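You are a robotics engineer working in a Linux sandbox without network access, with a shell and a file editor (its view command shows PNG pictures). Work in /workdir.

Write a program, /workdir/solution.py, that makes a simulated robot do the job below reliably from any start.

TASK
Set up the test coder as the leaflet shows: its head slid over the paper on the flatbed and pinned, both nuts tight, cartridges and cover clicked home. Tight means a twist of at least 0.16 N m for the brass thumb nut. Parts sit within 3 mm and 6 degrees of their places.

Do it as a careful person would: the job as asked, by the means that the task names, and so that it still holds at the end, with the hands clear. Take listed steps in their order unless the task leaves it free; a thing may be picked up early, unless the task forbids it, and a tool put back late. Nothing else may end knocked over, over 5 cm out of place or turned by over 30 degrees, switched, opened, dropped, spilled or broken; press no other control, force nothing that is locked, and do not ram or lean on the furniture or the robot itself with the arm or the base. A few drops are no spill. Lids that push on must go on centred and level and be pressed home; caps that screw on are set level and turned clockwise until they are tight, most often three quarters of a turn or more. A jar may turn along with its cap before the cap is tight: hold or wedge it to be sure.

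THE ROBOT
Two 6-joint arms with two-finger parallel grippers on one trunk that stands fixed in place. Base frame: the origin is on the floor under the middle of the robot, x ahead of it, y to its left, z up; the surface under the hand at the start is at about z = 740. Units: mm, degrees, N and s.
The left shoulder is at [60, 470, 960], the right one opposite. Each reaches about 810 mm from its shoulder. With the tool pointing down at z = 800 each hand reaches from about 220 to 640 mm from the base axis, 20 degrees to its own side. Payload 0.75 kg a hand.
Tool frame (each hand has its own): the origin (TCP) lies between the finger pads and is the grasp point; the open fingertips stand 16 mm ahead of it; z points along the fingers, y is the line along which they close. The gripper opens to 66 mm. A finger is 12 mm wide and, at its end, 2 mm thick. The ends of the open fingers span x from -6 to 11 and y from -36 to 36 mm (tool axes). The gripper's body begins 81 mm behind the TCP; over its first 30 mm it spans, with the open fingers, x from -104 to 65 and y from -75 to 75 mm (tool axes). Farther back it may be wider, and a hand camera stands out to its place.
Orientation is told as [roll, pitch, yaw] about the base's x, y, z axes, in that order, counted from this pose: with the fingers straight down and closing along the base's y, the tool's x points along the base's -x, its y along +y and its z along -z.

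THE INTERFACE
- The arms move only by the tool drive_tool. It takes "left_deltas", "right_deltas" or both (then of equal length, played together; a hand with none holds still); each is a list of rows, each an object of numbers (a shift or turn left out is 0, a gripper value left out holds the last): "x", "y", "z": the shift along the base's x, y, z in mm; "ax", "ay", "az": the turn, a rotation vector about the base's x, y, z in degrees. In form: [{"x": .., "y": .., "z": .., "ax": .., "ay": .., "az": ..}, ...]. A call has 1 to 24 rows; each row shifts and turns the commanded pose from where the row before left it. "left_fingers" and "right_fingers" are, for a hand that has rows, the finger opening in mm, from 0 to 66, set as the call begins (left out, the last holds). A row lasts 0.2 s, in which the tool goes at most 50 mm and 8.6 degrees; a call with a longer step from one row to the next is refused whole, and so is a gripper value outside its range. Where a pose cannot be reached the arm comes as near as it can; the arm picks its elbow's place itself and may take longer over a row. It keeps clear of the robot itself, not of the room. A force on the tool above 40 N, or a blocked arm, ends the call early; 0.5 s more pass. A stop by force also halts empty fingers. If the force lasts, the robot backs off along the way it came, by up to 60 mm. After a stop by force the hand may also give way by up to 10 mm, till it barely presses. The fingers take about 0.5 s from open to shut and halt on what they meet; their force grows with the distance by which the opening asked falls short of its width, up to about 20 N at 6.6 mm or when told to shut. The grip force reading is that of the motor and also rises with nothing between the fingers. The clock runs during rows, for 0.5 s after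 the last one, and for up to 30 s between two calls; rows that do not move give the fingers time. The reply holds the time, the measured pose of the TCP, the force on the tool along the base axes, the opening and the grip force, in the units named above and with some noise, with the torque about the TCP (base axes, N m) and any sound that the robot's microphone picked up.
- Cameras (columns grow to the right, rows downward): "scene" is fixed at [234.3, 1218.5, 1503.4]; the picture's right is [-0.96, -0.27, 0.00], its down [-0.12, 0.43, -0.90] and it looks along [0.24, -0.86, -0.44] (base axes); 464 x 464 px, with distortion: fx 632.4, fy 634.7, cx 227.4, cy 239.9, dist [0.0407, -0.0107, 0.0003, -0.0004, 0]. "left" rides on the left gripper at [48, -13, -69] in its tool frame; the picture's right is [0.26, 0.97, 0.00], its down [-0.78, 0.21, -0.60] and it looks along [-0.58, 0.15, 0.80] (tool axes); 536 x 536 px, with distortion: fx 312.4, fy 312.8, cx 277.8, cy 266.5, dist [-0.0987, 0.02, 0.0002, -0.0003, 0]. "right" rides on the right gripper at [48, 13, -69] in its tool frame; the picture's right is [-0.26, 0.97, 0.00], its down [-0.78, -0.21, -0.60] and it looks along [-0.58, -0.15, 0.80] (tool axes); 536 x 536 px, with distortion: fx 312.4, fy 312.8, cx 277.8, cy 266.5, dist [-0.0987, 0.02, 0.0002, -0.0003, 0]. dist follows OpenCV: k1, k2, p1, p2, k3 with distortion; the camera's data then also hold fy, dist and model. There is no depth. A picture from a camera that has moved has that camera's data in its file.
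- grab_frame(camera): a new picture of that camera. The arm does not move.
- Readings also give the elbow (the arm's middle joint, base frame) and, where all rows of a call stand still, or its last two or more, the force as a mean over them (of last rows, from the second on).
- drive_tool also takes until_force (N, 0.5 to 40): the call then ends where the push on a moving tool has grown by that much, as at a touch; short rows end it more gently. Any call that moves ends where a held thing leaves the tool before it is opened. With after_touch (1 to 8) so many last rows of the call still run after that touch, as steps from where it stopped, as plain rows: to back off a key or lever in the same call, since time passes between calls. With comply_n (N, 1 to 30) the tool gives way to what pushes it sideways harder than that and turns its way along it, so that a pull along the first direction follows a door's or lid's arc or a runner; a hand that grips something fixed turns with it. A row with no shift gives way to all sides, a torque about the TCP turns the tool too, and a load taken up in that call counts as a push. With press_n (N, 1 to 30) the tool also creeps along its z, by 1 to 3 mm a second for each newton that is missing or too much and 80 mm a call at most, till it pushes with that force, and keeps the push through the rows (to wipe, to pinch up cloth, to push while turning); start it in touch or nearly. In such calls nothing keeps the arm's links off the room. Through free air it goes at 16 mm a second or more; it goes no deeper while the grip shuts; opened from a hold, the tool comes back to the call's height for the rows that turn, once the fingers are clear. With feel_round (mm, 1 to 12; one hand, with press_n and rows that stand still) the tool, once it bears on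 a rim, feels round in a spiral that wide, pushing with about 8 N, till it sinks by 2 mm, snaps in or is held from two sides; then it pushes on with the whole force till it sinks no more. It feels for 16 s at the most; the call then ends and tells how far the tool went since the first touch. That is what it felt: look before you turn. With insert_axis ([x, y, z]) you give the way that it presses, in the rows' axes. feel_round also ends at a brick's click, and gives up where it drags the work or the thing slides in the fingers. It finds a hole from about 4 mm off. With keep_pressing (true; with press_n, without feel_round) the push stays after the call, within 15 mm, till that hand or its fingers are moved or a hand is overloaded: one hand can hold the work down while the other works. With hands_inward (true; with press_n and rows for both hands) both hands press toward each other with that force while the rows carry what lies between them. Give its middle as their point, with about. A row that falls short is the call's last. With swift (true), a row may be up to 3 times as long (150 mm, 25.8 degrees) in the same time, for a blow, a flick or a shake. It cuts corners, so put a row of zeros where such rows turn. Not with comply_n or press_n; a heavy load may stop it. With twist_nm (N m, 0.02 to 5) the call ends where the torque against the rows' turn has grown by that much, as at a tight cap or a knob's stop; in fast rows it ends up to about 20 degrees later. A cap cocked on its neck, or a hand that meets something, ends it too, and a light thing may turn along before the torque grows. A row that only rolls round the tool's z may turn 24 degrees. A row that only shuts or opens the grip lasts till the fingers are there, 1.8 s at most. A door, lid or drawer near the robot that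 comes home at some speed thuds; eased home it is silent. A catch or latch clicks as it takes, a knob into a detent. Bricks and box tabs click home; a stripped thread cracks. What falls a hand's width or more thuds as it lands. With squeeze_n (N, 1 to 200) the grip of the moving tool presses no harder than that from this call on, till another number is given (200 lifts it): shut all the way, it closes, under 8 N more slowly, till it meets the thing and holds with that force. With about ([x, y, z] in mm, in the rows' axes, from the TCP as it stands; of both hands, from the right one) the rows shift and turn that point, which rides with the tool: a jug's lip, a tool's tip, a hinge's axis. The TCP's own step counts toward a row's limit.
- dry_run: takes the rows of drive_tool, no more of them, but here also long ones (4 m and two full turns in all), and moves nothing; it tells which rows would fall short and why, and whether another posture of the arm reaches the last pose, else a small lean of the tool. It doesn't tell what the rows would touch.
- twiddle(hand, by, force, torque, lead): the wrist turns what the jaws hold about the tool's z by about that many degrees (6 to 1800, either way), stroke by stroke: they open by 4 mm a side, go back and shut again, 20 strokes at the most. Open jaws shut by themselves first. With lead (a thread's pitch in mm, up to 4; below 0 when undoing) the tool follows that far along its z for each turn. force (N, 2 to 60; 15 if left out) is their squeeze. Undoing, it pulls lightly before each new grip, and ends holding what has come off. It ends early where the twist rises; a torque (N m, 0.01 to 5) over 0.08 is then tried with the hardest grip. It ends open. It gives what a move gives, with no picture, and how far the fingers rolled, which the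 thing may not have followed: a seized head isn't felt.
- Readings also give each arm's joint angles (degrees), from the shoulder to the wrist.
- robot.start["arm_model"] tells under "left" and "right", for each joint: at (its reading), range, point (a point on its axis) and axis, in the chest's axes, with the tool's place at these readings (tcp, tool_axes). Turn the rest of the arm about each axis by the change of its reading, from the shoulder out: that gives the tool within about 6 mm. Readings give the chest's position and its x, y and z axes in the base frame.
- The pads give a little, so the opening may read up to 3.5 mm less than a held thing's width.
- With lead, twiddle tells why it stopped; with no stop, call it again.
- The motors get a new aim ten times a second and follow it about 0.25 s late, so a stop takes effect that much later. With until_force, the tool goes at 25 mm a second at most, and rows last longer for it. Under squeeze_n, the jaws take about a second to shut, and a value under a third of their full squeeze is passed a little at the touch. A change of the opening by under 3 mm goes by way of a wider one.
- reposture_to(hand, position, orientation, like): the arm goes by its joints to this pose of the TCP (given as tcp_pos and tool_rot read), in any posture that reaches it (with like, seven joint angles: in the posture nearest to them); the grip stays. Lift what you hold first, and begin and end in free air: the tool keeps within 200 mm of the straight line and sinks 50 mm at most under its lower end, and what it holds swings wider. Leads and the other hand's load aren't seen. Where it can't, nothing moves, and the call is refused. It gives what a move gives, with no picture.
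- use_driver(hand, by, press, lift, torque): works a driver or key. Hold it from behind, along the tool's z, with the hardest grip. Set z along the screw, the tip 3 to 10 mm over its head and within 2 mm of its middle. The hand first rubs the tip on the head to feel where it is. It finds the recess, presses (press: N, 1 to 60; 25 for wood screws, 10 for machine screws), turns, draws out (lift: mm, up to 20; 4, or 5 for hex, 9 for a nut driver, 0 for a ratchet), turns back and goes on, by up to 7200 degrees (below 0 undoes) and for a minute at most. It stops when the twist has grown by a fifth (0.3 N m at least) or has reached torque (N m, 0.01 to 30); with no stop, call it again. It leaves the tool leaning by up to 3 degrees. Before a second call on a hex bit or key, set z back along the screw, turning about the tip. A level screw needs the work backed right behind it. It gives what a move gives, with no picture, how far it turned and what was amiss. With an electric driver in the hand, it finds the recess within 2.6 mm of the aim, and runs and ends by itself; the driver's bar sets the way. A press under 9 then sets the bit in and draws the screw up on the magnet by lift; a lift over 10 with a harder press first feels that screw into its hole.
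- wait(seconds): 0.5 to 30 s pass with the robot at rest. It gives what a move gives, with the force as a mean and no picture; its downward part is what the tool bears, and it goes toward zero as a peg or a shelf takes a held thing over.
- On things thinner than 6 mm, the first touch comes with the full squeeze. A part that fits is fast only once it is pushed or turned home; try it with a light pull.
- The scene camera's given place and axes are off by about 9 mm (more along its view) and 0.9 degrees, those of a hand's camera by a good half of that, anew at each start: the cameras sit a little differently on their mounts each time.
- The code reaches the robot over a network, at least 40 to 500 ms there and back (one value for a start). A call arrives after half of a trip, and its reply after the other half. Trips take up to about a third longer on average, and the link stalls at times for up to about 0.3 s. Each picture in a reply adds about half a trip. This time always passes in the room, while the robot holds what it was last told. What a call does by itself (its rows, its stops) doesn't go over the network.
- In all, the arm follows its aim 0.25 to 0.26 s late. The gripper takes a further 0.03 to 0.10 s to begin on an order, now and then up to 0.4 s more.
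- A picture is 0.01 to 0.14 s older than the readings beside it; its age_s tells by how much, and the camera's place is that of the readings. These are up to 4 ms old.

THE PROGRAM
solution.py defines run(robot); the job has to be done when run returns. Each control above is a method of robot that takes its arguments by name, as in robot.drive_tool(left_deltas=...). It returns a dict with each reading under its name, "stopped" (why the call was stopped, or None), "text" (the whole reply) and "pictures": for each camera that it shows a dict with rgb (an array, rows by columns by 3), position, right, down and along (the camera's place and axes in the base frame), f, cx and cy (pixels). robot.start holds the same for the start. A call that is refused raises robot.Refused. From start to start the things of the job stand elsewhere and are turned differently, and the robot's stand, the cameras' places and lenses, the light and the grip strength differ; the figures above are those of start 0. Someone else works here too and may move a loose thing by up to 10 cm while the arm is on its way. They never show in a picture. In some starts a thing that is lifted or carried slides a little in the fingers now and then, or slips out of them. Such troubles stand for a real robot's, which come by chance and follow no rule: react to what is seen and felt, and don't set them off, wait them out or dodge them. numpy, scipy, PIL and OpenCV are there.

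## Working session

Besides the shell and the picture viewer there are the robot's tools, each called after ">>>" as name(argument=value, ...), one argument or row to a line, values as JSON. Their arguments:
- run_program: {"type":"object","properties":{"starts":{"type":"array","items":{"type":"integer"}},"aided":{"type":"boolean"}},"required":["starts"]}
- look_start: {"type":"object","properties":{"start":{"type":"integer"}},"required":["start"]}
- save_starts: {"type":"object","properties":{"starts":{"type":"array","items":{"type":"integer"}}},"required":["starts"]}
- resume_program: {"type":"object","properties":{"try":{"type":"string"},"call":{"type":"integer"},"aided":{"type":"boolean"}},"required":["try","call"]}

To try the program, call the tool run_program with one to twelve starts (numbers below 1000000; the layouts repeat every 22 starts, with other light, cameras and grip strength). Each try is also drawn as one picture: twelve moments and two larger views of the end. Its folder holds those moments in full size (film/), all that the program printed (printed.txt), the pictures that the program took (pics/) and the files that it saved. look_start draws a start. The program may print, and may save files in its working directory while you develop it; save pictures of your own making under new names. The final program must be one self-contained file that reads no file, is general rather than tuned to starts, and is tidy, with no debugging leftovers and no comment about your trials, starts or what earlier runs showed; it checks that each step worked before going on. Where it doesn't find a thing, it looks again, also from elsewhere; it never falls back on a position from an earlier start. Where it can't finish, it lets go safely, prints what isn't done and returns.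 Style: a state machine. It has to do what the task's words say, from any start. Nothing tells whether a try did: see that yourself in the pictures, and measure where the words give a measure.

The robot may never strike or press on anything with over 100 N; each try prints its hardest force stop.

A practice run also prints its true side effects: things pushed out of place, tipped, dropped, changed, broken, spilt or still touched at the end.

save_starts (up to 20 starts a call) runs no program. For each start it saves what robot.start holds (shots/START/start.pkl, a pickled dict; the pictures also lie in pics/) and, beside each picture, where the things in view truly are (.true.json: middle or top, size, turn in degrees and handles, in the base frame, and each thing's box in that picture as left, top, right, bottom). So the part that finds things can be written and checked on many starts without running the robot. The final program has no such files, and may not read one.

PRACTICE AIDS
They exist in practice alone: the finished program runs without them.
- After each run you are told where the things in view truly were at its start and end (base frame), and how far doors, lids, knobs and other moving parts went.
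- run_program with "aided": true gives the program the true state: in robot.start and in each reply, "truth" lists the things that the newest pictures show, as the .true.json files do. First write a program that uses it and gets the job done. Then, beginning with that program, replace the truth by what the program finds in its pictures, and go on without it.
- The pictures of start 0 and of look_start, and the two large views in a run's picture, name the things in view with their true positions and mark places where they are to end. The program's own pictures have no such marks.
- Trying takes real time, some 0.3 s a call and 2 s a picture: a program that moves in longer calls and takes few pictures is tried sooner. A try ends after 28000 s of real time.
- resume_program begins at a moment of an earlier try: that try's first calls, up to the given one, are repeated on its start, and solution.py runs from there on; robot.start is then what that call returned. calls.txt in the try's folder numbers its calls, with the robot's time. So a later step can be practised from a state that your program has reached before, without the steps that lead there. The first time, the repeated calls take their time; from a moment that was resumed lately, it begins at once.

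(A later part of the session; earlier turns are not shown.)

```bash
cd /workdir; cat src/p12_*.py; cat dev/rec.py
```

```text
from p11_handling import *  # local
# ---------------------------------------------------------------------------------------------
# The job, as a state machine. Each state is a method that returns the next state.
# ---------------------------------------------------------------------------------------------

REGRASP_COST, ROUGH_COST, HOPELESS = 3.0, 4.0, 50.0
MOST_TROUBLES, MOST_RESTINGS, MOST_SLIDES = 8, 8, 10
WITHIN_REACH = np.array([(170.0, 780.0), (-720.0, 740.0)])
HEAD_GRIPS = (((RAIL_X, 0, 116), EX, 40, 0.5), ((HOLDER_X, 31, 60), EX, 49), ((HOLDER_X, -31, 60), EX, 49),
              ((HOLDER_X, RING_Y, 60), EX, 29))
HEAD_GRASPS = [grasp for grip in HEAD_GRIPS for grasp in grasps_round(*grip) if grasp.pose[2, 2] < -0.3]


def cells_of(area, pitch):
    """Points just above the table or the flatbed, all over an area."""
    cells = grid(*(np.arange(low, high + 1, pitch) for low, high in area), [12])
    return cells + np.outer(ground(cells), EZ)


class Job:
    def __init__(self, robot):
        self.robot, self.scene = robot, Scene()
        self.hands = [Handler(robot, name, self.scene) for name in ("left", "right")]
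        self.hands[0].other, self.hands[1].other = self.hands[::-1]
        self.seat, self.part, self.move = None, None, NO_MOVE
        self.is_direct, self.stance = False, None
        self.lost_at = None
        self.unchecked = [seat for seat in SEATS if seat.is_on_head]
        self.tried = []
        self.troubles, self.restings, self.slides = (collections.Counter() for _ in range(3))

    def run(self):
        state = self.survey
        while state is not None:
            say('STATE', state.__name__, 'cpu %.0f' % time.process_time())  # dev
            try:
                state = state()
            except (Trouble, self.robot.Refused) as trouble:
                say('TROUBLE', trouble)  # dev
                state = self.after(trouble, state)

    def after(self, trouble, state):
        """The state that follows a trouble."""
        if isinstance(trouble, Missing):
            self.scene.parts.remove(trouble.part)
            self.lost_at = trouble.place
        self.troubles[self.seat] += 1
        if self.troubles[self.seat] <= MOST_TROUBLES and state != self.survey:
            return self.recover
        print("Giving up:", trouble)
        return self.report if state == self.give_up else self.give_up

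    def survey(self):
        """Finds the coder, calibrates both arms against it and finds the loose parts."""
        scene, left = self.scene, self.hands[0]
        views = {hand: [hand.view_of(self.robot.start["pictures"][hand.name])] for hand in self.hands}
        for hand in self.hands:
            hand.find_own_mount(views[hand])
        if not left.find_coder(views[left][0]):
            for posture in left.outlooks(330)[::7]:
                left.travel(posture, OPEN)
                if left.find_coder(left.snap()):
                    break
            else:
                raise Trouble("the coder is not to be seen")
        scene.is_found = True
        left.other.calibration.place(left.calibration.base)
        area = WITHIN_REACH + left.calibration.base[:2, 3:]
        cells = cells_of(area + ((70, -40), (80, -60)), 33)
        need = np.full(len(cells), 2.0)
        for hand in self.hands:
            for view in itertools.islice(hand.look_round(cells, need), 6):
                views[hand].append(view)
                if scene.leaflet is None and len(views[hand]) > 3:
                    leaflet, match = find_leaflet(views[hand], scene.coder())
                    scene.leaflet = leaflet if match > 0.6 else None
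            hand.set_fingers(24)
            views[hand].append(hand.look())
            hand.find_own_mount(views[hand])
            for view in views[hand]:
                view.pose = hand.calibration.tool(view.q) @ hand.calibration.mount
            hand.table_tone[:] = table_tone(views[hand], cells - 11 * EZ, scene.coder().solids + scene.solids())
        views = views[left] + views[left.other]
        scene.table = table_extent(views, scene, area)
        scene.parts.append(Part(ROLLER, ROLLER_IN_RACK))
        find_parts(views, scene, scene.table)
        say('table', scene.table.ravel(), 'leaflet', None if scene.leaflet is None else to_vector(scene.leaflet), [(p.kind.name, p.middle) for p in scene.parts])  # dev
        return self.choose

    def open_seats(self):
        parts = [self.scene.part_in(seat) for seat in SEATS]
        return [seat for seat, part in zip(SEATS, parts) if part is None or part.needs_turning]

    def choose(self):
        """Goes on with the first of the leaflet's steps that is not done."""
        scene = self.scene
        if not self.open_seats():
            return self.inspect
        self.seat = self.open_seats()[0]
        if self.lost_at is not None:
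            return self.search
        if scene.part_in(self.seat) is not None:
            return self.tighten
        if self.seat.kind is PIN and abs(scene.head_y) > 1:
            return self.look_ahead if self.unchecked else self.slide
        return self.fetch if scene.loose(self.seat.kind) else self.search

    def search(self):
        """Looks for a missing part: where it was lost first, then all over the table."""
        scene, count = self.scene, len(self.scene.parts)
        areas = [(scene.table, 33, 300), (scene.table, 33, 230)]
        if self.lost_at is not None:
            near = np.clip(self.lost_at[:2, None] + (-140, 140), scene.table[:, :1], scene.table[:, 1:])
            areas.insert(0, (near, 16, 220))
        self.lost_at = None

        def is_over():
            return len(scene.parts) > count and (scene.loose(self.seat.kind) or scene.part_in(self.seat))

        for area, pitch, height in areas:
            cells, views = cells_of(area, pitch), []
            need = np.full(len(cells), 2.5)
            for hand in sorted(self.hands, key=lambda each: each.side * apply(inverse(each.calibration.base), cells).mean(0)[1]):
                for view in itertools.islice(hand.look_round(cells, need, height), 6):
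                    views.append(view)
                    if len(views) > 1:
                        find_parts(views[-4:], scene, area, witnesses=2)
                    if is_over():
                        say('found', [(p.kind.name, p.middle, p.pose[2, 2]) for p in scene.parts[count:]])  # dev
                        return self.choose
            find_parts(views, scene, area)
            find_lodged(views, scene, self.seat)
            if is_over():
                say('found late', [(p.kind.name, p.middle, p.pose[2, 2]) for p in scene.parts[count:]])  # dev
                return self.choose
        self.troubles[self.seat] += MOST_TROUBLES // 2
        raise Trouble("the " + self.seat.name + " is not to be found")

    def ways_to_seat(self, part):
        scene = self.scene.with_head_at(0) if abs(self.scene.head_y) > 1 and self.seat.is_on_head else self.scene
        obstacles, place = scene.obstacles(part), scene.place_of(self.seat)
        moves = [move for hand in self.hands for move in seat_moves(hand, obstacles, place, self.seat, part.kind.grasps)]
        if cheapest(moves).cost == np.inf:
            raise Trouble("there is no way to fit the " + self.seat.name)
        return [move for move in moves if move.cost < np.inf]

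    def ways_to_take(self, part, scene):
        """The moves that can take a part: true grasps, or else one rough grasp. What failed before costs more."""
        obstacles = scene.obstacles(part)
        moves = [move for hand in self.hands for move in pick_moves(hand, obstacles, part.kind, part.pose, part.kind.grasps)]
        moves = [move for move in moves if move.cost < np.inf]
        for move, tool in itertools.product(moves, self.tried):
            move.cost += 2.0 * (np.linalg.norm(difference(move.tool, tool) * (0.5, 0.5, 0.5, 1, 1, 1)) < 15)
        if cheapest(moves).cost > 2 * ROUGH_COST:
            rough = cheapest([rough_move(hand, obstacles, part, len(self.tried)) for hand in self.hands])
            if rough.cost + ROUGH_COST < min(cheapest(moves).cost, HOPELESS):
                return [rough]
        return moves

    def best_way_to_take(self, part, may_fit):
        """The cost of a part up to its seat, whether it gets there without a rest, and the move to take it with."""
        moves, onward = self.ways_to_take(part, self.scene), self.ways_to_seat(part)
        detour = REGRASP_COST * (1 + self.restings[self.seat])
        if not moves or moves[0].grasp.is_rough:
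            return cheapest(moves).cost + ROUGH_COST + 2 * detour, False, cheapest(moves)
        then = {(way.hand, way.grasp): way.cost for way in onward if may_fit}
        options = [(move.cost + then.get((move.hand, move.grasp), np.inf), True, move) for move in moves]
        if min(option[0] for option in options) > cheapest(onward).cost + cheapest(moves).cost + detour:
            relay = Relay(self.scene, self.scene.lasting_obstacles(part), part.kind, onward)
            for move in sorted(moves, key=lambda move: move.cost)[:70]:
                if move.cost + detour + relay.then.min() < min(option[0] for option in options):
                    options.append((move.cost + detour + relay.estimate(move.hand, move.grasp), False, move))
        return min(options, key=lambda option: option[0])

    def look_ahead(self):
        """Before the head is slid, moves out a part that it would then put out of reach."""
        scene, self.seat = self.scene, self.unchecked[0]
        for part in scene.loose(self.seat.kind) if self.restings[self.seat] + self.troubles[self.seat] < 3 else ():
            later = cheapest(self.ways_to_take(part, scene.with_head_at(0))).cost
            if later > 10 and cheapest(self.ways_to_take(part, scene)).cost < later - 2:
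                return self.fetch
        self.unchecked.pop(0)
        return self.choose

    def fetch(self):
        """Takes up a part for the seat at hand."""
        may_fit = not self.seat.is_on_head or abs(self.scene.head_y) <= 1 or not self.scene.loose(PIN)
        for attempt in range(4):
            (cost, self.is_direct, self.move), self.part = min(
                ((self.best_way_to_take(part, may_fit), part) for part in self.scene.loose(self.seat.kind)),
                key=lambda option: option[0][0])
            if cost == np.inf or self.restings[self.seat] > MOST_RESTINGS:
                self.troubles[self.seat] += MOST_TROUBLES // 2
                raise Trouble("there is no way to take the " + self.seat.name)
            say('FETCH', self.seat.kind.name, self.move.hand.name, 'cost %.1f %.1f' % (cost, self.move.cost), 'rough' if self.move.grasp.is_rough else 'direct' if self.is_direct else 'staged', 'width', self.move.grasp.width, 'lean %.0f' % angle_between(self.move.tool[:3, 2], -EZ), self.part.middle, getattr(self.move, 'trial', ''))  # dev
            self.tried.append(self.move.tool)
            goal = self.move.hand.line_up(self.part, self.move)
            if goal is not None:
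                self.stance = self.part.kind.resting(self.part.pose[:3, :3]) if self.move.grasp.is_rough else None
                self.move.hand.pick(self.part, self.move, goal)
                return self.carry
            self.tried.pop()
        raise Trouble("the " + self.seat.name + " does not lie as it seemed to")

    def carry(self):
        """Decides where the held part goes: to its seat, or to a place where it can be taken anew."""
        hand, seat, scene = self.part.holder, self.seat, self.scene
        for grasp in (hand.grasp(), hand.grip) if self.is_direct else ():
            (self.move,) = seat_moves(hand, scene.obstacles(), scene.place_of(seat), seat, [grasp])
            if self.move.cost < np.inf:
                return self.fit
        return self.rest

    def resting_move(self, hand, onward):
        relay = Relay(self.scene, self.scene.lasting_obstacles(), hand.part.kind, onward, self.stance)
        move = cheapest([relay.best_move(hand, grasp) for grasp in (hand.grasp(), hand.grip)])
        if move.cost == np.inf:
            raise Trouble("there is nowhere to set the " + hand.part.kind.name + " down")
        return move

    def rest(self):
        """Sets the held part down."""
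        hand = self.part.holder
        self.move = self.resting_move(hand, self.ways_to_seat(self.part))
        say('REST cost %.1f' % self.move.cost, to_vector(self.move.place), 'lean %.0f' % angle_between(self.move.tool[:3, 2], -EZ))  # dev
        self.restings[self.seat] += 1
        hand.set_down(self.move)
        return self.choose

    def fit(self):
        """Seats the held part. Should that fail, it is set down and taken anew."""
        say('FIT', self.seat.kind.name, 'cost %.1f' % self.move.cost, 'lean %.0f' % angle_between(self.move.tool[:3, 2], -EZ), 'q', self.move.hand.joints(self.move.tool))  # dev
        hand, self.is_direct = self.move.hand, False
        hand.fit(self.seat, self.move.place)
        self.tried.clear()
        if self.seat.clicks:
            hand.withdraw()
        elif not self.part.needs_turning:
            hand.check_seated(self.part)
        return self.choose

    def tighten(self):
        nut = self.scene.part_in(self.seat)
        hand = min(self.hands, key=lambda each: np.linalg.norm(apply(each.tool, TIP) - nut.middle))
        if np.linalg.norm((apply(hand.tool, TIP) - nut.middle) * (1, 1, 0.2)) > 15 or angle_between(hand.tool[:3, 2], -EZ) > 10:
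            move = cheapest(self.ways_to_seat(nut))
            hand, hand.width = move.hand, move.grasp.width
            hand.travel(hand.joints(raised(move.tool, HOVER)), OPEN)
        hand.tighten(nut.pose)
        nut.needs_turning = False
        return self.choose

    def slide(self):
        """Slides the head toward its place over the paper, as far as one grip allows."""
        scene, start = self.scene, self.scene.head_y
        self.slides[self.seat] += 1
        for share in (1, 0.6, 0.35) if self.slides[self.seat] <= MOST_SLIDES else ():
            target = start * (1 - share)
            move = cheapest([head_move(hand, scene, target, grasp) for hand in self.hands for grasp in HEAD_GRASPS])
            if move.cost < (7 if share == 1 else np.inf):
                say('SLIDE', move.hand.name, 'cost %.1f' % move.cost, 'to', target, 'width', move.grasp.width, 'lean %.0f' % angle_between(move.tool[:3, 2], -EZ))  # dev
                move.hand.slide_head(move, target)
                return self.choose
        self.troubles[self.seat] += MOST_TROUBLES
        raise Trouble("the head cannot be slid over the paper")

    def recover(self):
        """Gets the hands into free air after a trouble."""
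        for hand in self.hands:
            if not hand.is_parked:
                if hand.part is None:
                    hand.set_fingers(hand.opening + LET_GO)
                if apply(hand.tool, TIP)[2] < CARRIAGE_TOP + HOVER:
                    hand.withdraw()
                if self.seat.kind is PIN:
                    hand.measure_head(hand.look(with_head=False))
        return self.choose if all(hand.part is None for hand in self.hands) else self.carry

    def inspect(self):
        """Looks the finished coder over; a part that has left its seat is looked for and fitted again."""
        scene, hand = self.scene, min(self.hands, key=lambda each: each.is_parked)
        parts = [part for part in scene.parts if part.kind in (ROLLER, PIN, COVER, EYE)]
        tops = np.array([apply(part.pose, (part.kind.height + 3) * EZ) for part in parts])
        views = list(itertools.islice(hand.look_round(tops, np.full(len(tops), 2.0), 260), 2))
        for part in parts:
            fit, excess = fit_seated(views, part.seat, part.pose, scene.coder().solids + scene.solids(part))
            say('  INSPECT', part.kind.name, '%.2f %.0f excess %.1f' % (fit.share, fit.expected, excess))  # dev
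            if fit.share < 0.3 and fit.expected > 40:
                raise Missing(part, part.middle)
        return self.finish

    def finish(self):
        for hand in self.hands:
            hand.park()
        return self.report

    def give_up(self):
        """Sets down what is held and takes the hands away."""
        for hand in self.hands:
            if hand.part is not None:
                hand.set_down(self.resting_move(hand, [Move(0.0, hand, grasp=hand.grip)]))
            elif not hand.is_parked and self.scene.is_found:
                hand.set_fingers(hand.opening + LET_GO)
                hand.withdraw()
        return self.finish() if self.scene.is_found else self.report

    def report(self):
        undone = [seat.name for seat in self.open_seats()] + ["head over the paper"] * int(abs(self.scene.head_y) > 3)
        print("Not done: " + ", ".join(undone) if undone else "The coder is set up.")


def run(robot):
    Job(robot).run()
from p12_job import *  # local
# ---- development wrapper (not part of the final program) ----
import pickle, time, traceback
np.set_printoptions(precision=1,suppress=True,linewidth=200)
class Recorder:
    def __init__(s,robot):
        s._r=robot; s.start=robot.start; s.Refused=robot.Refused; s.log=[('start',{},s._strip(robot.start),0)]; s.notes=[]; s.t0=time.time(); s.views=[]; s.last=robot.start
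    def _strip(s,r):
        r=dict(r); r['pictures']={c:{k:v for k,v in p.items() if k!='rgb'} for c,p in r.get('pictures',{}).items()}; return r
    def __getattr__(s,name):
        def call(**k):
            r=getattr(s._r,name)(**k); s.log.append((name,k,s._strip(r),time.time()-s.t0)); s.last=r
            odd=[l for l in r.get('text','').split('\n') if not l.startswith(('left','right','chest','time_s','stops so far'))] if name=='drive_tool' else None
            if odd: say('    REPLY',odd)
            return r
        return call
    def flush(s,keep=0):
        while len(s.views)>keep:
            c,h,v,m,q,x=s.views.pop(0)
            s.done.append(dict(call=c,hand=h,pose=v.pose,opening=v.opening,mount=m,q=q,table_tone=v.table_tone,**{a:getattr(v,a,None) for a in('share','expected','held_fit','target')},**x))
    done=[]
    def save(s):
        s.flush(); pickle.dump((s.log,s.notes,s.done),open('log.pkl','wb'))
REC=None
def say(*a):
    with open('say.txt','a') as f: print('[%d]'%(len(REC.log)-1),*a,file=f)
_view_of=Hand.view_of
def view_of(s,picture):
    v=_view_of(s,picture)
    p=s.part; REC.flush(24)
    REC.views.append((len(REC.log)-1 if picture is not REC.start['pictures'].get(s.name) else 0,s.name,v,s.calibration.mount,s.q,dict(head_y=s.scene.head_y,held=None if p is None else (p.kind.name,p.pose),parts=[(x.kind.name,x.pose,x.seat is not None) for x in s.scene.parts if x.holder is None],leaflet=s.scene.leaflet)))
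    return v
Hand.view_of=view_of
def main(robot): Job(robot).run()
def run(robot):
    global REC
    REC=Recorder(robot)
    try: main(REC)
    except Exception: traceback.print_exc(file=__import__('sys').stdout); say('CRASH',traceback.format_exc())
    finally: REC.save(); print('calls',len(REC.log),'pics',len(REC.done),'real',round(time.time()-REC.t0),'cpu',round(time.process_time()))
def nut_truth(h):
    r=h.robot.grab_frame(camera=h.name)
    return [(t['centre'][2], t['yaw']) for t in r.get('truth') or [] if 'nut' in t['name'] and t['centre'][2] > 770]
def nut_probe(h):
    if getattr(REC,'probed',0) or not REC.start.get('truth'): return
    REC.probed=1; out=[]; q0=h.q[5]
    for k in range(9):
        h.roll(0.01 if k==0 else 1.5); out.append((round(abs(h.q[5]-q0),1),h.twist,[y for z,y in nut_truth(h)]))
    say('  PROBE',*out)
```

```bash
cd /workdir; cat src/p8_*.py
```

```text
from p7_parts import *  # local
# ---------------------------------------------------------------------------------------------
# The scene, free space and the choice of grasps.
# ---------------------------------------------------------------------------------------------

HOVER, LET_GO = 45.0, 9.0
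SPARE_OPENINGS = ((20, 0), (10, 1.0))
FINGER_ROOM, BODY_ROOM, ARM_ROOM, FAR = 1.5, 3.0, 42.0, 30.0
TRUNK_EDGE = np.array([180.0, 848.0])  # x and z within which the robot keeps its hands from its trunk


@functools.lru_cache
def hand_points(name):
    """Points over the shut hand in its tool frame, how each moves as it opens, and the room that each needs."""
    sections = np.array(FINGER_SECTIONS)[::-1]
    rows = []
    for z in (16, 11, 5, -2, -10, -19, -28, -38, -48, -58, -68):
        x0, x1, y0, y1 = (np.interp(z, sections[:, 0], sections[:, k]) for k in range(1, 5))
        ring = [(x, y) for x in np.linspace(x0, x1, 3 if z > -15 else 4) for y in (y0, y1)]
        rows += [(x, side * y, z, 0, side / 2, 0, FINGER_ROOM) for x, y in ring for side in (1, -1)]
    for frame, box in BODY_BOXES + ((MOUNTS[name], CAMERA_BOX),):
        spans = np.reshape(box, (3, 2))
        points = grid(*(np.linspace(a, b, int((b - a) / 22) + 2) for a, b in spans))
        rows += [(*point, 0, 0, 0, BODY_ROOM) for point in apply(frame, points[(points[:, :, None] == spans).any((1, 2))])]
    rows = np.array(rows)
    return rows[:, :3], rows[:, 3:6], rows[:, 6]


class Obstacles:
    """Convex solids on the table."""

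    def __init__(self, shapes):
        self.shapes = shapes
        self.solids = [planes for shape in shapes for planes in shape.solids]
        self.boxes = [(c.min(0), c.max(0)) for shape in shapes for c in shape.corners]

    def gaps(self, X, cap=FAR):
        """How far each point lies from the solids and the table, up to the cap."""
        flat = X.reshape(-1, 3)
        gaps = np.minimum(flat[:, 2], cap)
        x, y, z = flat.T.copy()
        low, high = flat.min(0) - cap, flat.max(0) + cap
        for planes, (a, b) in zip(self.solids, self.boxes):
            if (a < high).all() and (b > low).all():
                near = np.flatnonzero((z < b[2] + cap) & (x > a[0] - cap) & (x < b[0] + cap)
                                      & (y > a[1] - cap) & (y < b[1] + cap))
                gaps[near] = np.minimum(gaps[near], (flat[near] @ planes[:, :3].T + planes[:, 3]).max(1))
        return gaps.reshape(X.shape[:-1])

    def room(self, arm, q, opening, load=None):
        """The least spare room round the arm at each of the joint vectors q."""
        points, spreads, needs = hand_points(arm.name)
        points = points + np.multiply.outer(opening, spreads)
        if load is not None:
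            points, needs = np.vstack([points, load]), np.r_[needs, np.zeros(len(load))]
        chain = arm.calibration.chain(q)
        tools = arm.calibration.base @ chain.tool
        hand = self.gaps(points @ np.swapaxes(tools[:, :3, :3], 1, 2) + tools[:, None, :3, 3]) - needs
        forearm = apply(arm.calibration.base, np.linspace(chain.elbow, chain.wrist, 7, axis=1))
        read = Chain(q, arm.side).tool[:, ::2]
        from_trunk = (points @ np.swapaxes(read[:, :, :3], 1, 2) + read[:, None, :, 3] - TRUNK_EDGE).max(2)
        return np.min([hand.min(1), from_trunk.min(1), self.gaps(forearm, ARM_ROOM + FAR).min(1) - ARM_ROOM], 0)


class Scene:
    """What is known of the table, in the coder's frame."""

    def __init__(self):
        self.frame, self.head = coder_frame(), coder_head()
        self.head_y = HEAD_PARKED
        self.is_found = False
        self.leaflet = None
        self.table = None
        self.parts = []

    def with_head_at(self, head_y):
        scene = copy.copy(self)
        scene.head_y = head_y
        return scene

    def placed_head(self):
        return self.head.at(pose((0, self.head_y, 0)))

    def coder(self):
        return self.frame + self.placed_head()

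    def place_of(self, seat):
        return shifted(seat.pose, self.head_y * seat.is_on_head * EY)

    def standing(self, but=None):
        """The shapes of all things on the table other than the coder."""
        shapes = [part.shape for part in self.parts if part.holder is None and part is not but]
        return shapes + ([] if self.leaflet is None else [LEAFLET.at(self.leaflet)])

    def solids(self, but=None):
        return [planes for shape in self.standing(but) for planes in shape.solids]

    def obstacles(self, but=None):
        return Obstacles([self.coder()] + self.standing(but))

    def lasting_obstacles(self, but=None):
        """The obstacles, with the head all along the way that it has yet to slide."""
        heads = [self.with_head_at(y).placed_head() for y in np.arange(0, self.head_y - 5, 50)]
        return Obstacles([self.coder()] + heads + self.standing(but))

    def loose(self, kind):
        return [part for part in self.parts if part.kind is kind and part.seat is None]

    def part_in(self, seat):
        return next((part for part in self.parts if part.seat is seat), None)


def within_range(q):
    """Whether the joints can take these angles; near full stretch the shoulder needs more range to spare."""
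    with np.errstate(invalid="ignore"):
        spare = 0.3 * np.maximum(0, 35 - q[..., 2])
        return ((q > JOINT_LOW) & (q < JOINT_HIGH)).all(-1) & (q[..., 1] < JOINT_HIGH[1] - spare)


def strain(q):
    """A cost for postures near full stretch, a straight wrist or a joint's end."""
    beyond = np.c_[q[:, 1] - 64, 48 - q[:, 2], 30 - q[:, 4], q[:, 4] - 114, np.abs(q[:, 5]) - 155]
    return np.square(np.maximum(0, beyond) / (4, 14, 10, 8, 12)).sum(1)


def raised(T, height):
    T = T.copy()
    T[..., 2, 3] += height
    return T


def reach_costs(arm, tools):
    """What it costs the arm to stand at each tool pose; infinite where it cannot."""
    q = arm.calibration.joints(tools)
    lean = np.arccos(np.clip(-tools[:, 2, 2], -1, 1)) / RAD
    return np.where(within_range(q) & (lean < 80), (lean / 30) ** 2 + strain(q), np.inf)


def way_costs(arm, obstacles, tools, opening, ways, load=None):
    """What it costs to come to each tool pose from the end of its way; infinite where it is barred."""
    stops = np.array([tools] * 3)
    stops[..., :3, 3] += np.multiply.outer((0, 0.45, 1), np.broadcast_to(ways, (len(tools), 3)))
    costs = np.maximum(reach_costs(arm, stops[0]), reach_costs(arm, stops[2]))
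    q = arm.calibration.joints(stops)
    index = np.flatnonzero(np.isfinite(costs) & (np.ptp(q[:, :, 3:], axis=0).max(1) < 60))
    room = np.full(len(index), FAR)
    for postures in q:
        if len(index):
            room = np.minimum(room, obstacles.room(arm, postures[index], opening, load))
            index, room = index[room > 0], room[room > 0]
    result = np.full(len(tools), np.inf)
    result[index] = costs[index] + 2 * np.exp(-room / 2) + 0.3 * np.exp(-room / 10)
    return result


class Move:
    """A tool pose at which a hand takes or leaves a part, and the way from there to free air."""

    def __init__(self, cost, hand=None, tool=None, way=None, opening=None, grasp=None, place=None):
        self.cost, self.hand, self.tool, self.way = cost, hand, tool, way
        self.opening, self.grasp, self.place = opening, grasp, place


NO_MOVE = Move(np.inf)


def cheapest(moves):
    return min(moves, key=lambda move: move.cost, default=NO_MOVE)


def pick_moves(hand, obstacles, kind, T, grasps):
    """For each grasp, the best way to take a part that lies at T."""
    best = [NO_MOVE] * len(grasps)
    places = T @ kind.twins
    tools = places @ np.array([grasp.pose for grasp in grasps])[:, None]
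    widths = np.array([grasp.width for grasp in grasps])
    usable = (np.abs(tools[..., 2, 1]) < kind.level_grip) & (tools[..., 2, 2] < -0.2)
    for width, (spare, price), upward in itertools.product(set(widths), SPARE_OPENINGS, (False, True)):
        opening, least = min(width + spare, OPEN), price + 0.2 * upward + max(0, width + 12 - OPEN) / 3
        wanting = np.array([move.cost > least + grasp.cost + 1.0 for move, grasp in zip(best, grasps)])
        rows, columns = np.nonzero(usable & (wanting & (widths == width))[:, None])
        if len(rows):
            chosen = tools[rows, columns]
            ways = HOVER * (np.tile(EZ, (len(rows), 1)) if upward else -chosen[:, :3, 2])
            costs = least + way_costs(hand, obstacles, chosen, opening, ways)
            for k in np.flatnonzero(np.isfinite(costs)):
                grasp = grasps[rows[k]]
                if costs[k] + grasp.cost < best[rows[k]].cost:
                    best[rows[k]] = Move(costs[k] + grasp.cost, hand, chosen[k], ways[k], opening, grasp,
                                         places[columns[k]])
    return best


def rough_move(hand, obstacles, part, seed):
    """The best way to take a part askew, or off the middle of the fingers, so that it comes to them as they shut.

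    A trial is a row of: slew and tilt of the closing axis, lean, offset along that axis, how much
    less deep the fingers go, their spare opening, and the slopes of the way out along x and y.
    """
    low, high = np.array([(-36, -28, -75, -21, 0, 6, -1.2, -1.2), (36, 28, 75, 21, 4, 44, 1.2, 1.2)])
    grips = np.array([(*apply(T, point), np.arctan2(*(T[1::-1, :3] @ axis)) / RAD + flip, width, cost)
                      for T in part.pose @ part.kind.twins for point, axis, width, cost in part.kind.grips
                      for flip in (90, -90) if abs(T[2, :3] @ axis) < 0.14])
    if not len(grips):
        return NO_MOVE
    with_part = Obstacles(obstacles.shapes + [part.shape])

    def poses(grip, trial):
        heading = about(2, grip[:, 3] + trial[:, 0])
        tools = np.tile(np.eye(4), (len(trial), 1, 1))
        tools[:, :3, :3] = heading @ about(0, trial[:, 1]) @ about(1, trial[:, 2]) @ FINGERS_DOWN
        pinch = grip[:, :3] + trial[:, 3:4] * heading[:, :, 1]
        tools[:, :3, 3] = pinch - (tools[:, :3, :3] @ (PINCH + np.outer(trial[:, 4], EZ))[:, :, None])[:, :, 0]
        ways = HOVER * unit(np.c_[trial[:, 6:], np.ones(len(trial))])
        return tools, ways, np.minimum(grip[:, 4] + trial[:, 5], OPEN), pinch

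    def costs(grip, trial, shares):
        tools, ways, openings, _ = poses(grip, trial)
        stops = np.array([tools] * len(shares))
        stops[..., :3, 3] += np.multiply.outer(shares, ways)
        total = np.max([reach_costs(hand, each) for each in stops], 0) / 2
        total[openings < grip[:, 4] + 2 * np.abs(trial[:, 3]) + 4] = np.inf
        index = np.flatnonzero(np.isfinite(total))
        for some in np.array_split(index, len(index) // 500 + 1) if len(index) else ():
            postures, widths = hand.calibration.joints(stops[:, some]), grip[some, 4]
            room = np.min([with_part.room(hand, q, openings[some]) for q in postures]
                          + [obstacles.room(hand, postures[0], each) for each in (widths, (widths + openings[some]) / 2)], 0)
            total[some] += 4 * np.exp(-np.maximum(room, -1) / 2) + 6 * np.maximum(0, -1 - room)
        rise = trial[:, 3] * np.sin(trial[:, 1] * RAD)
        return total + grip[:, 5] + np.square(np.c_[trial[:, :2], trial[:, 3:5], rise, trial[:, 6:]] / (20, 14, 12, 3.5, 2.5, 1.5, 1.5)).sum(1)

    chance = np.random.default_rng(seed)
    grip, trial = grips[chance.integers(len(grips), size=60000)], chance.uniform(low, high, (60000, 8))
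    trial[:, 6:] = 0
    cost = costs(grip, trial, (0,))
    if not np.isfinite(cost).any():
        return NO_MOVE
    best = np.argsort(cost)[:32]
    grip, trial, shares = grip[best], trial[best], (0, 0.15, 0.35, 0.65, 1)
    for reach, kept in zip(np.geomspace(0.14, 0.01, 24), np.geomspace(32, 3, 24).astype(int)):
        near = trial[:, None] + reach * (high - low) * chance.normal(size=(len(trial), 30, 8)) * (np.arange(30) > 0)[:, None]
        near = np.clip(near, low, high)
        cost = costs(np.repeat(grip, 30, 0), near.reshape(-1, 8), shares).reshape(-1, 30)
        best = np.argsort(cost.min(1))[:kept]
        grip, trial, cost = grip[best], near[best, cost[best].argmin(1)], cost[best].min(1)
    tool, way, opening, pinch = (each[0] for each in poses(grip, trial))
    centred = shifted(part.pose, pinch - grip[0, :3])
    move = Move(cost[0], hand, tool, way, opening, Grasp(inverse(centred) @ tool, grip[0, 4], is_rough=True), part.pose)
    move.trial, move.grip, move.room = trial[0], apply(inverse(part.pose), grip[0, :3]), with_part.room(hand, hand.calibration.joints(tool[None]), opening)[0]  # dev
    return move


def place_moves(hand, obstacles, places, grasps, lead):
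    """For each grasp, the best way to set a part down at one of the places, from straight above."""
    best = [NO_MOVE] * len(grasps)
    tools = places @ np.array([grasp.pose for grasp in grasps])[:, None]
    widths = np.array([grasp.width for grasp in grasps])
    way = (lead + 15) * EZ
    for width in set(widths):
        rows, columns = np.nonzero((tools[..., 2, 2] < -0.2) & (widths == width)[:, None])
        costs = way_costs(hand, obstacles, tools[rows, columns], width + LET_GO, way) if len(rows) else []
        for k in np.flatnonzero(np.isfinite(costs)):
            if costs[k] < best[rows[k]].cost:
                best[rows[k]] = Move(costs[k], hand, tools[rows[k], columns[k]], way, width + LET_GO, grasps[rows[k]],
                                     places[columns[k]])
    return best


def seat_moves(hand, obstacles, place, seat, grasps):
    """For each grasp, the best way to seat a part; a nut must be held along its axis to be turned."""
    moves = place_moves(hand, obstacles, place @ seat.kind.twins, grasps, seat.lead)
    return [NO_MOVE if seat.kind is NUT and grasp.pose[2, 2] > -0.997 else move for grasp, move in zip(grasps, moves)]


def head_move(hand, scene, target, grasp):
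    """The move that grips the head with this grasp, at what it costs along the way to the target."""
    opening, costs = grasp.width + 12, []
    for head_y in (target, (scene.head_y + target) / 2, scene.head_y):
        tool = shifted(grasp.pose, head_y * EY)
        if reach_costs(hand, tool[None])[0] == np.inf:
            return NO_MOVE
        costs.append(way_costs(hand, scene.with_head_at(head_y).obstacles(), tool[None], opening, HOVER * EZ)[0])
    return Move(np.mean(costs) + grasp.cost, hand, tool, HOVER * EZ, opening, grasp)


def free_spots(scene, obstacles, radius):
    """Places on the table or the flatbed with that much room round them."""
    spots = grid(*(np.arange(low + radius + 25, high - radius - 25, 26) for low, high in scene.table), [0])
    spots[:, 2] = ground(spots)
    ring = np.vstack([np.c_[circle(0, 0, r, 10), np.zeros(10)] for r in (radius / 2, radius)])
    X = spots[:, None] + ring
    spots = spots[((ground(X) == spots[:, 2:]) & ~on_rack(X)).all(1)]
    columns = spots[:, None] + np.vstack([ring + z * EZ for z in (12, 35, 60)])
    return spots[obstacles.gaps(columns, 12).min(1) > 10]


class Relay:
    """Places to set a part down so that it can be taken anew for one of the `onward` ways to seat it.

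    Where no such way can follow, a place counts by how near to upright the part rests there.
    A part in a rough grasp is set down in the `stance` in which it was taken.
    """

    DEAD_END = 20.0

    def __init__(self, scene, obstacles, kind, onward, stance=None):
        self.kind, self.obstacles = kind, obstacles
        self.onward = sorted(onward, key=lambda way: way.cost + way.grasp.cost)[:60]
        spots = free_spots(scene, obstacles, kind.radius)
        from_robot = np.linalg.norm(apply(inverse(onward[0].hand.calibration.base), spots)[:, :2], axis=1)
        self.spots = spots[np.argsort(from_robot)[:160]]
        self.stances = [spin(heading) @ each for each in (kind.stances if stance is None else [stance])
                        for heading in range(0, 360 // (len(kind.twins) if stance is None and abs(each[2, 2]) > 0.9 else 1), 20)]
        then = np.full((len(self.stances), len(self.spots)), self.DEAD_END)
        for way in self.onward:
            then = np.minimum(then, self.reach(way.hand, way.grasp) + way.cost + way.grasp.cost)
        askew = np.array([1 - stance[2, 2] for stance in self.stances])
        self.extra = 2 * askew[:, None] * (kind is not PIN) + (np.abs(self.spots[:, 1]) < 50 + kind.radius)
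        self.then = then

    def turns(self, stance, grasp):
        """The twins of a stance in which the part can be held with this grasp."""
        if grasp.is_rough:
            return stance[None]
        places = stance @ self.kind.twins
        tools = places @ grasp.pose
        return places[(np.abs(tools[:, 2, 1]) < self.kind.level_grip) & (tools[:, 2, 2] < -0.25)]

    def reach(self, hand, grasp, wanted=True):
        """For each stance and spot, what it costs the hand to hold the part there."""
        costs = np.full((len(self.stances), len(self.spots)), np.inf)
        for row, stance, columns in zip(costs, self.stances, np.broadcast_to(wanted, costs.shape)):
            tools = self.turns(stance, grasp) @ grasp.pose
            if len(tools) and columns.any():
                tools = np.repeat(tools[None], columns.sum(), 0)
                tools[..., :3, 3] += self.spots[columns, None]
                row[columns] = reach_costs(hand, tools.reshape(-1, 4, 4)).reshape(columns.sum(), -1).min(1)
        return costs

    def estimate(self, hand, grasp):
        hopeful = self.then + self.extra < self.then.min() + 5
        return min((self.reach(hand, grasp, hopeful) + self.then + self.extra).min(), self.DEAD_END)

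    def best_move(self, hand, grasp):
        costs = self.reach(hand, grasp) + self.then + self.extra
        best, tried = NO_MOVE, 0
        for row, column in zip(*np.unravel_index(np.argsort(costs, axis=None)[:300], costs.shape)):
            if costs[row, column] >= best.cost - 0.7 or tried > (12 if best.cost < self.DEAD_END else 50):
                break
            places = pose(self.spots[column]) @ self.turns(self.stances[row], grasp)
            (move,) = place_moves(hand, self.obstacles, places, [grasp], 15)
            if move.cost < np.inf:
                tried += 1
                then = [self.DEAD_END]
                for taker in (hand, hand.other):
                    ways = [way for way in self.onward if way.hand is taker]
                    if ways:
                        picks = pick_moves(taker, self.obstacles, self.kind, move.place, [way.grasp for way in ways])
                        then += [pick.cost + way.cost for pick, way in zip(picks, ways)]
                move.cost += min(then) + self.extra[row, column]
                best = cheapest([best, move])
        return best
```

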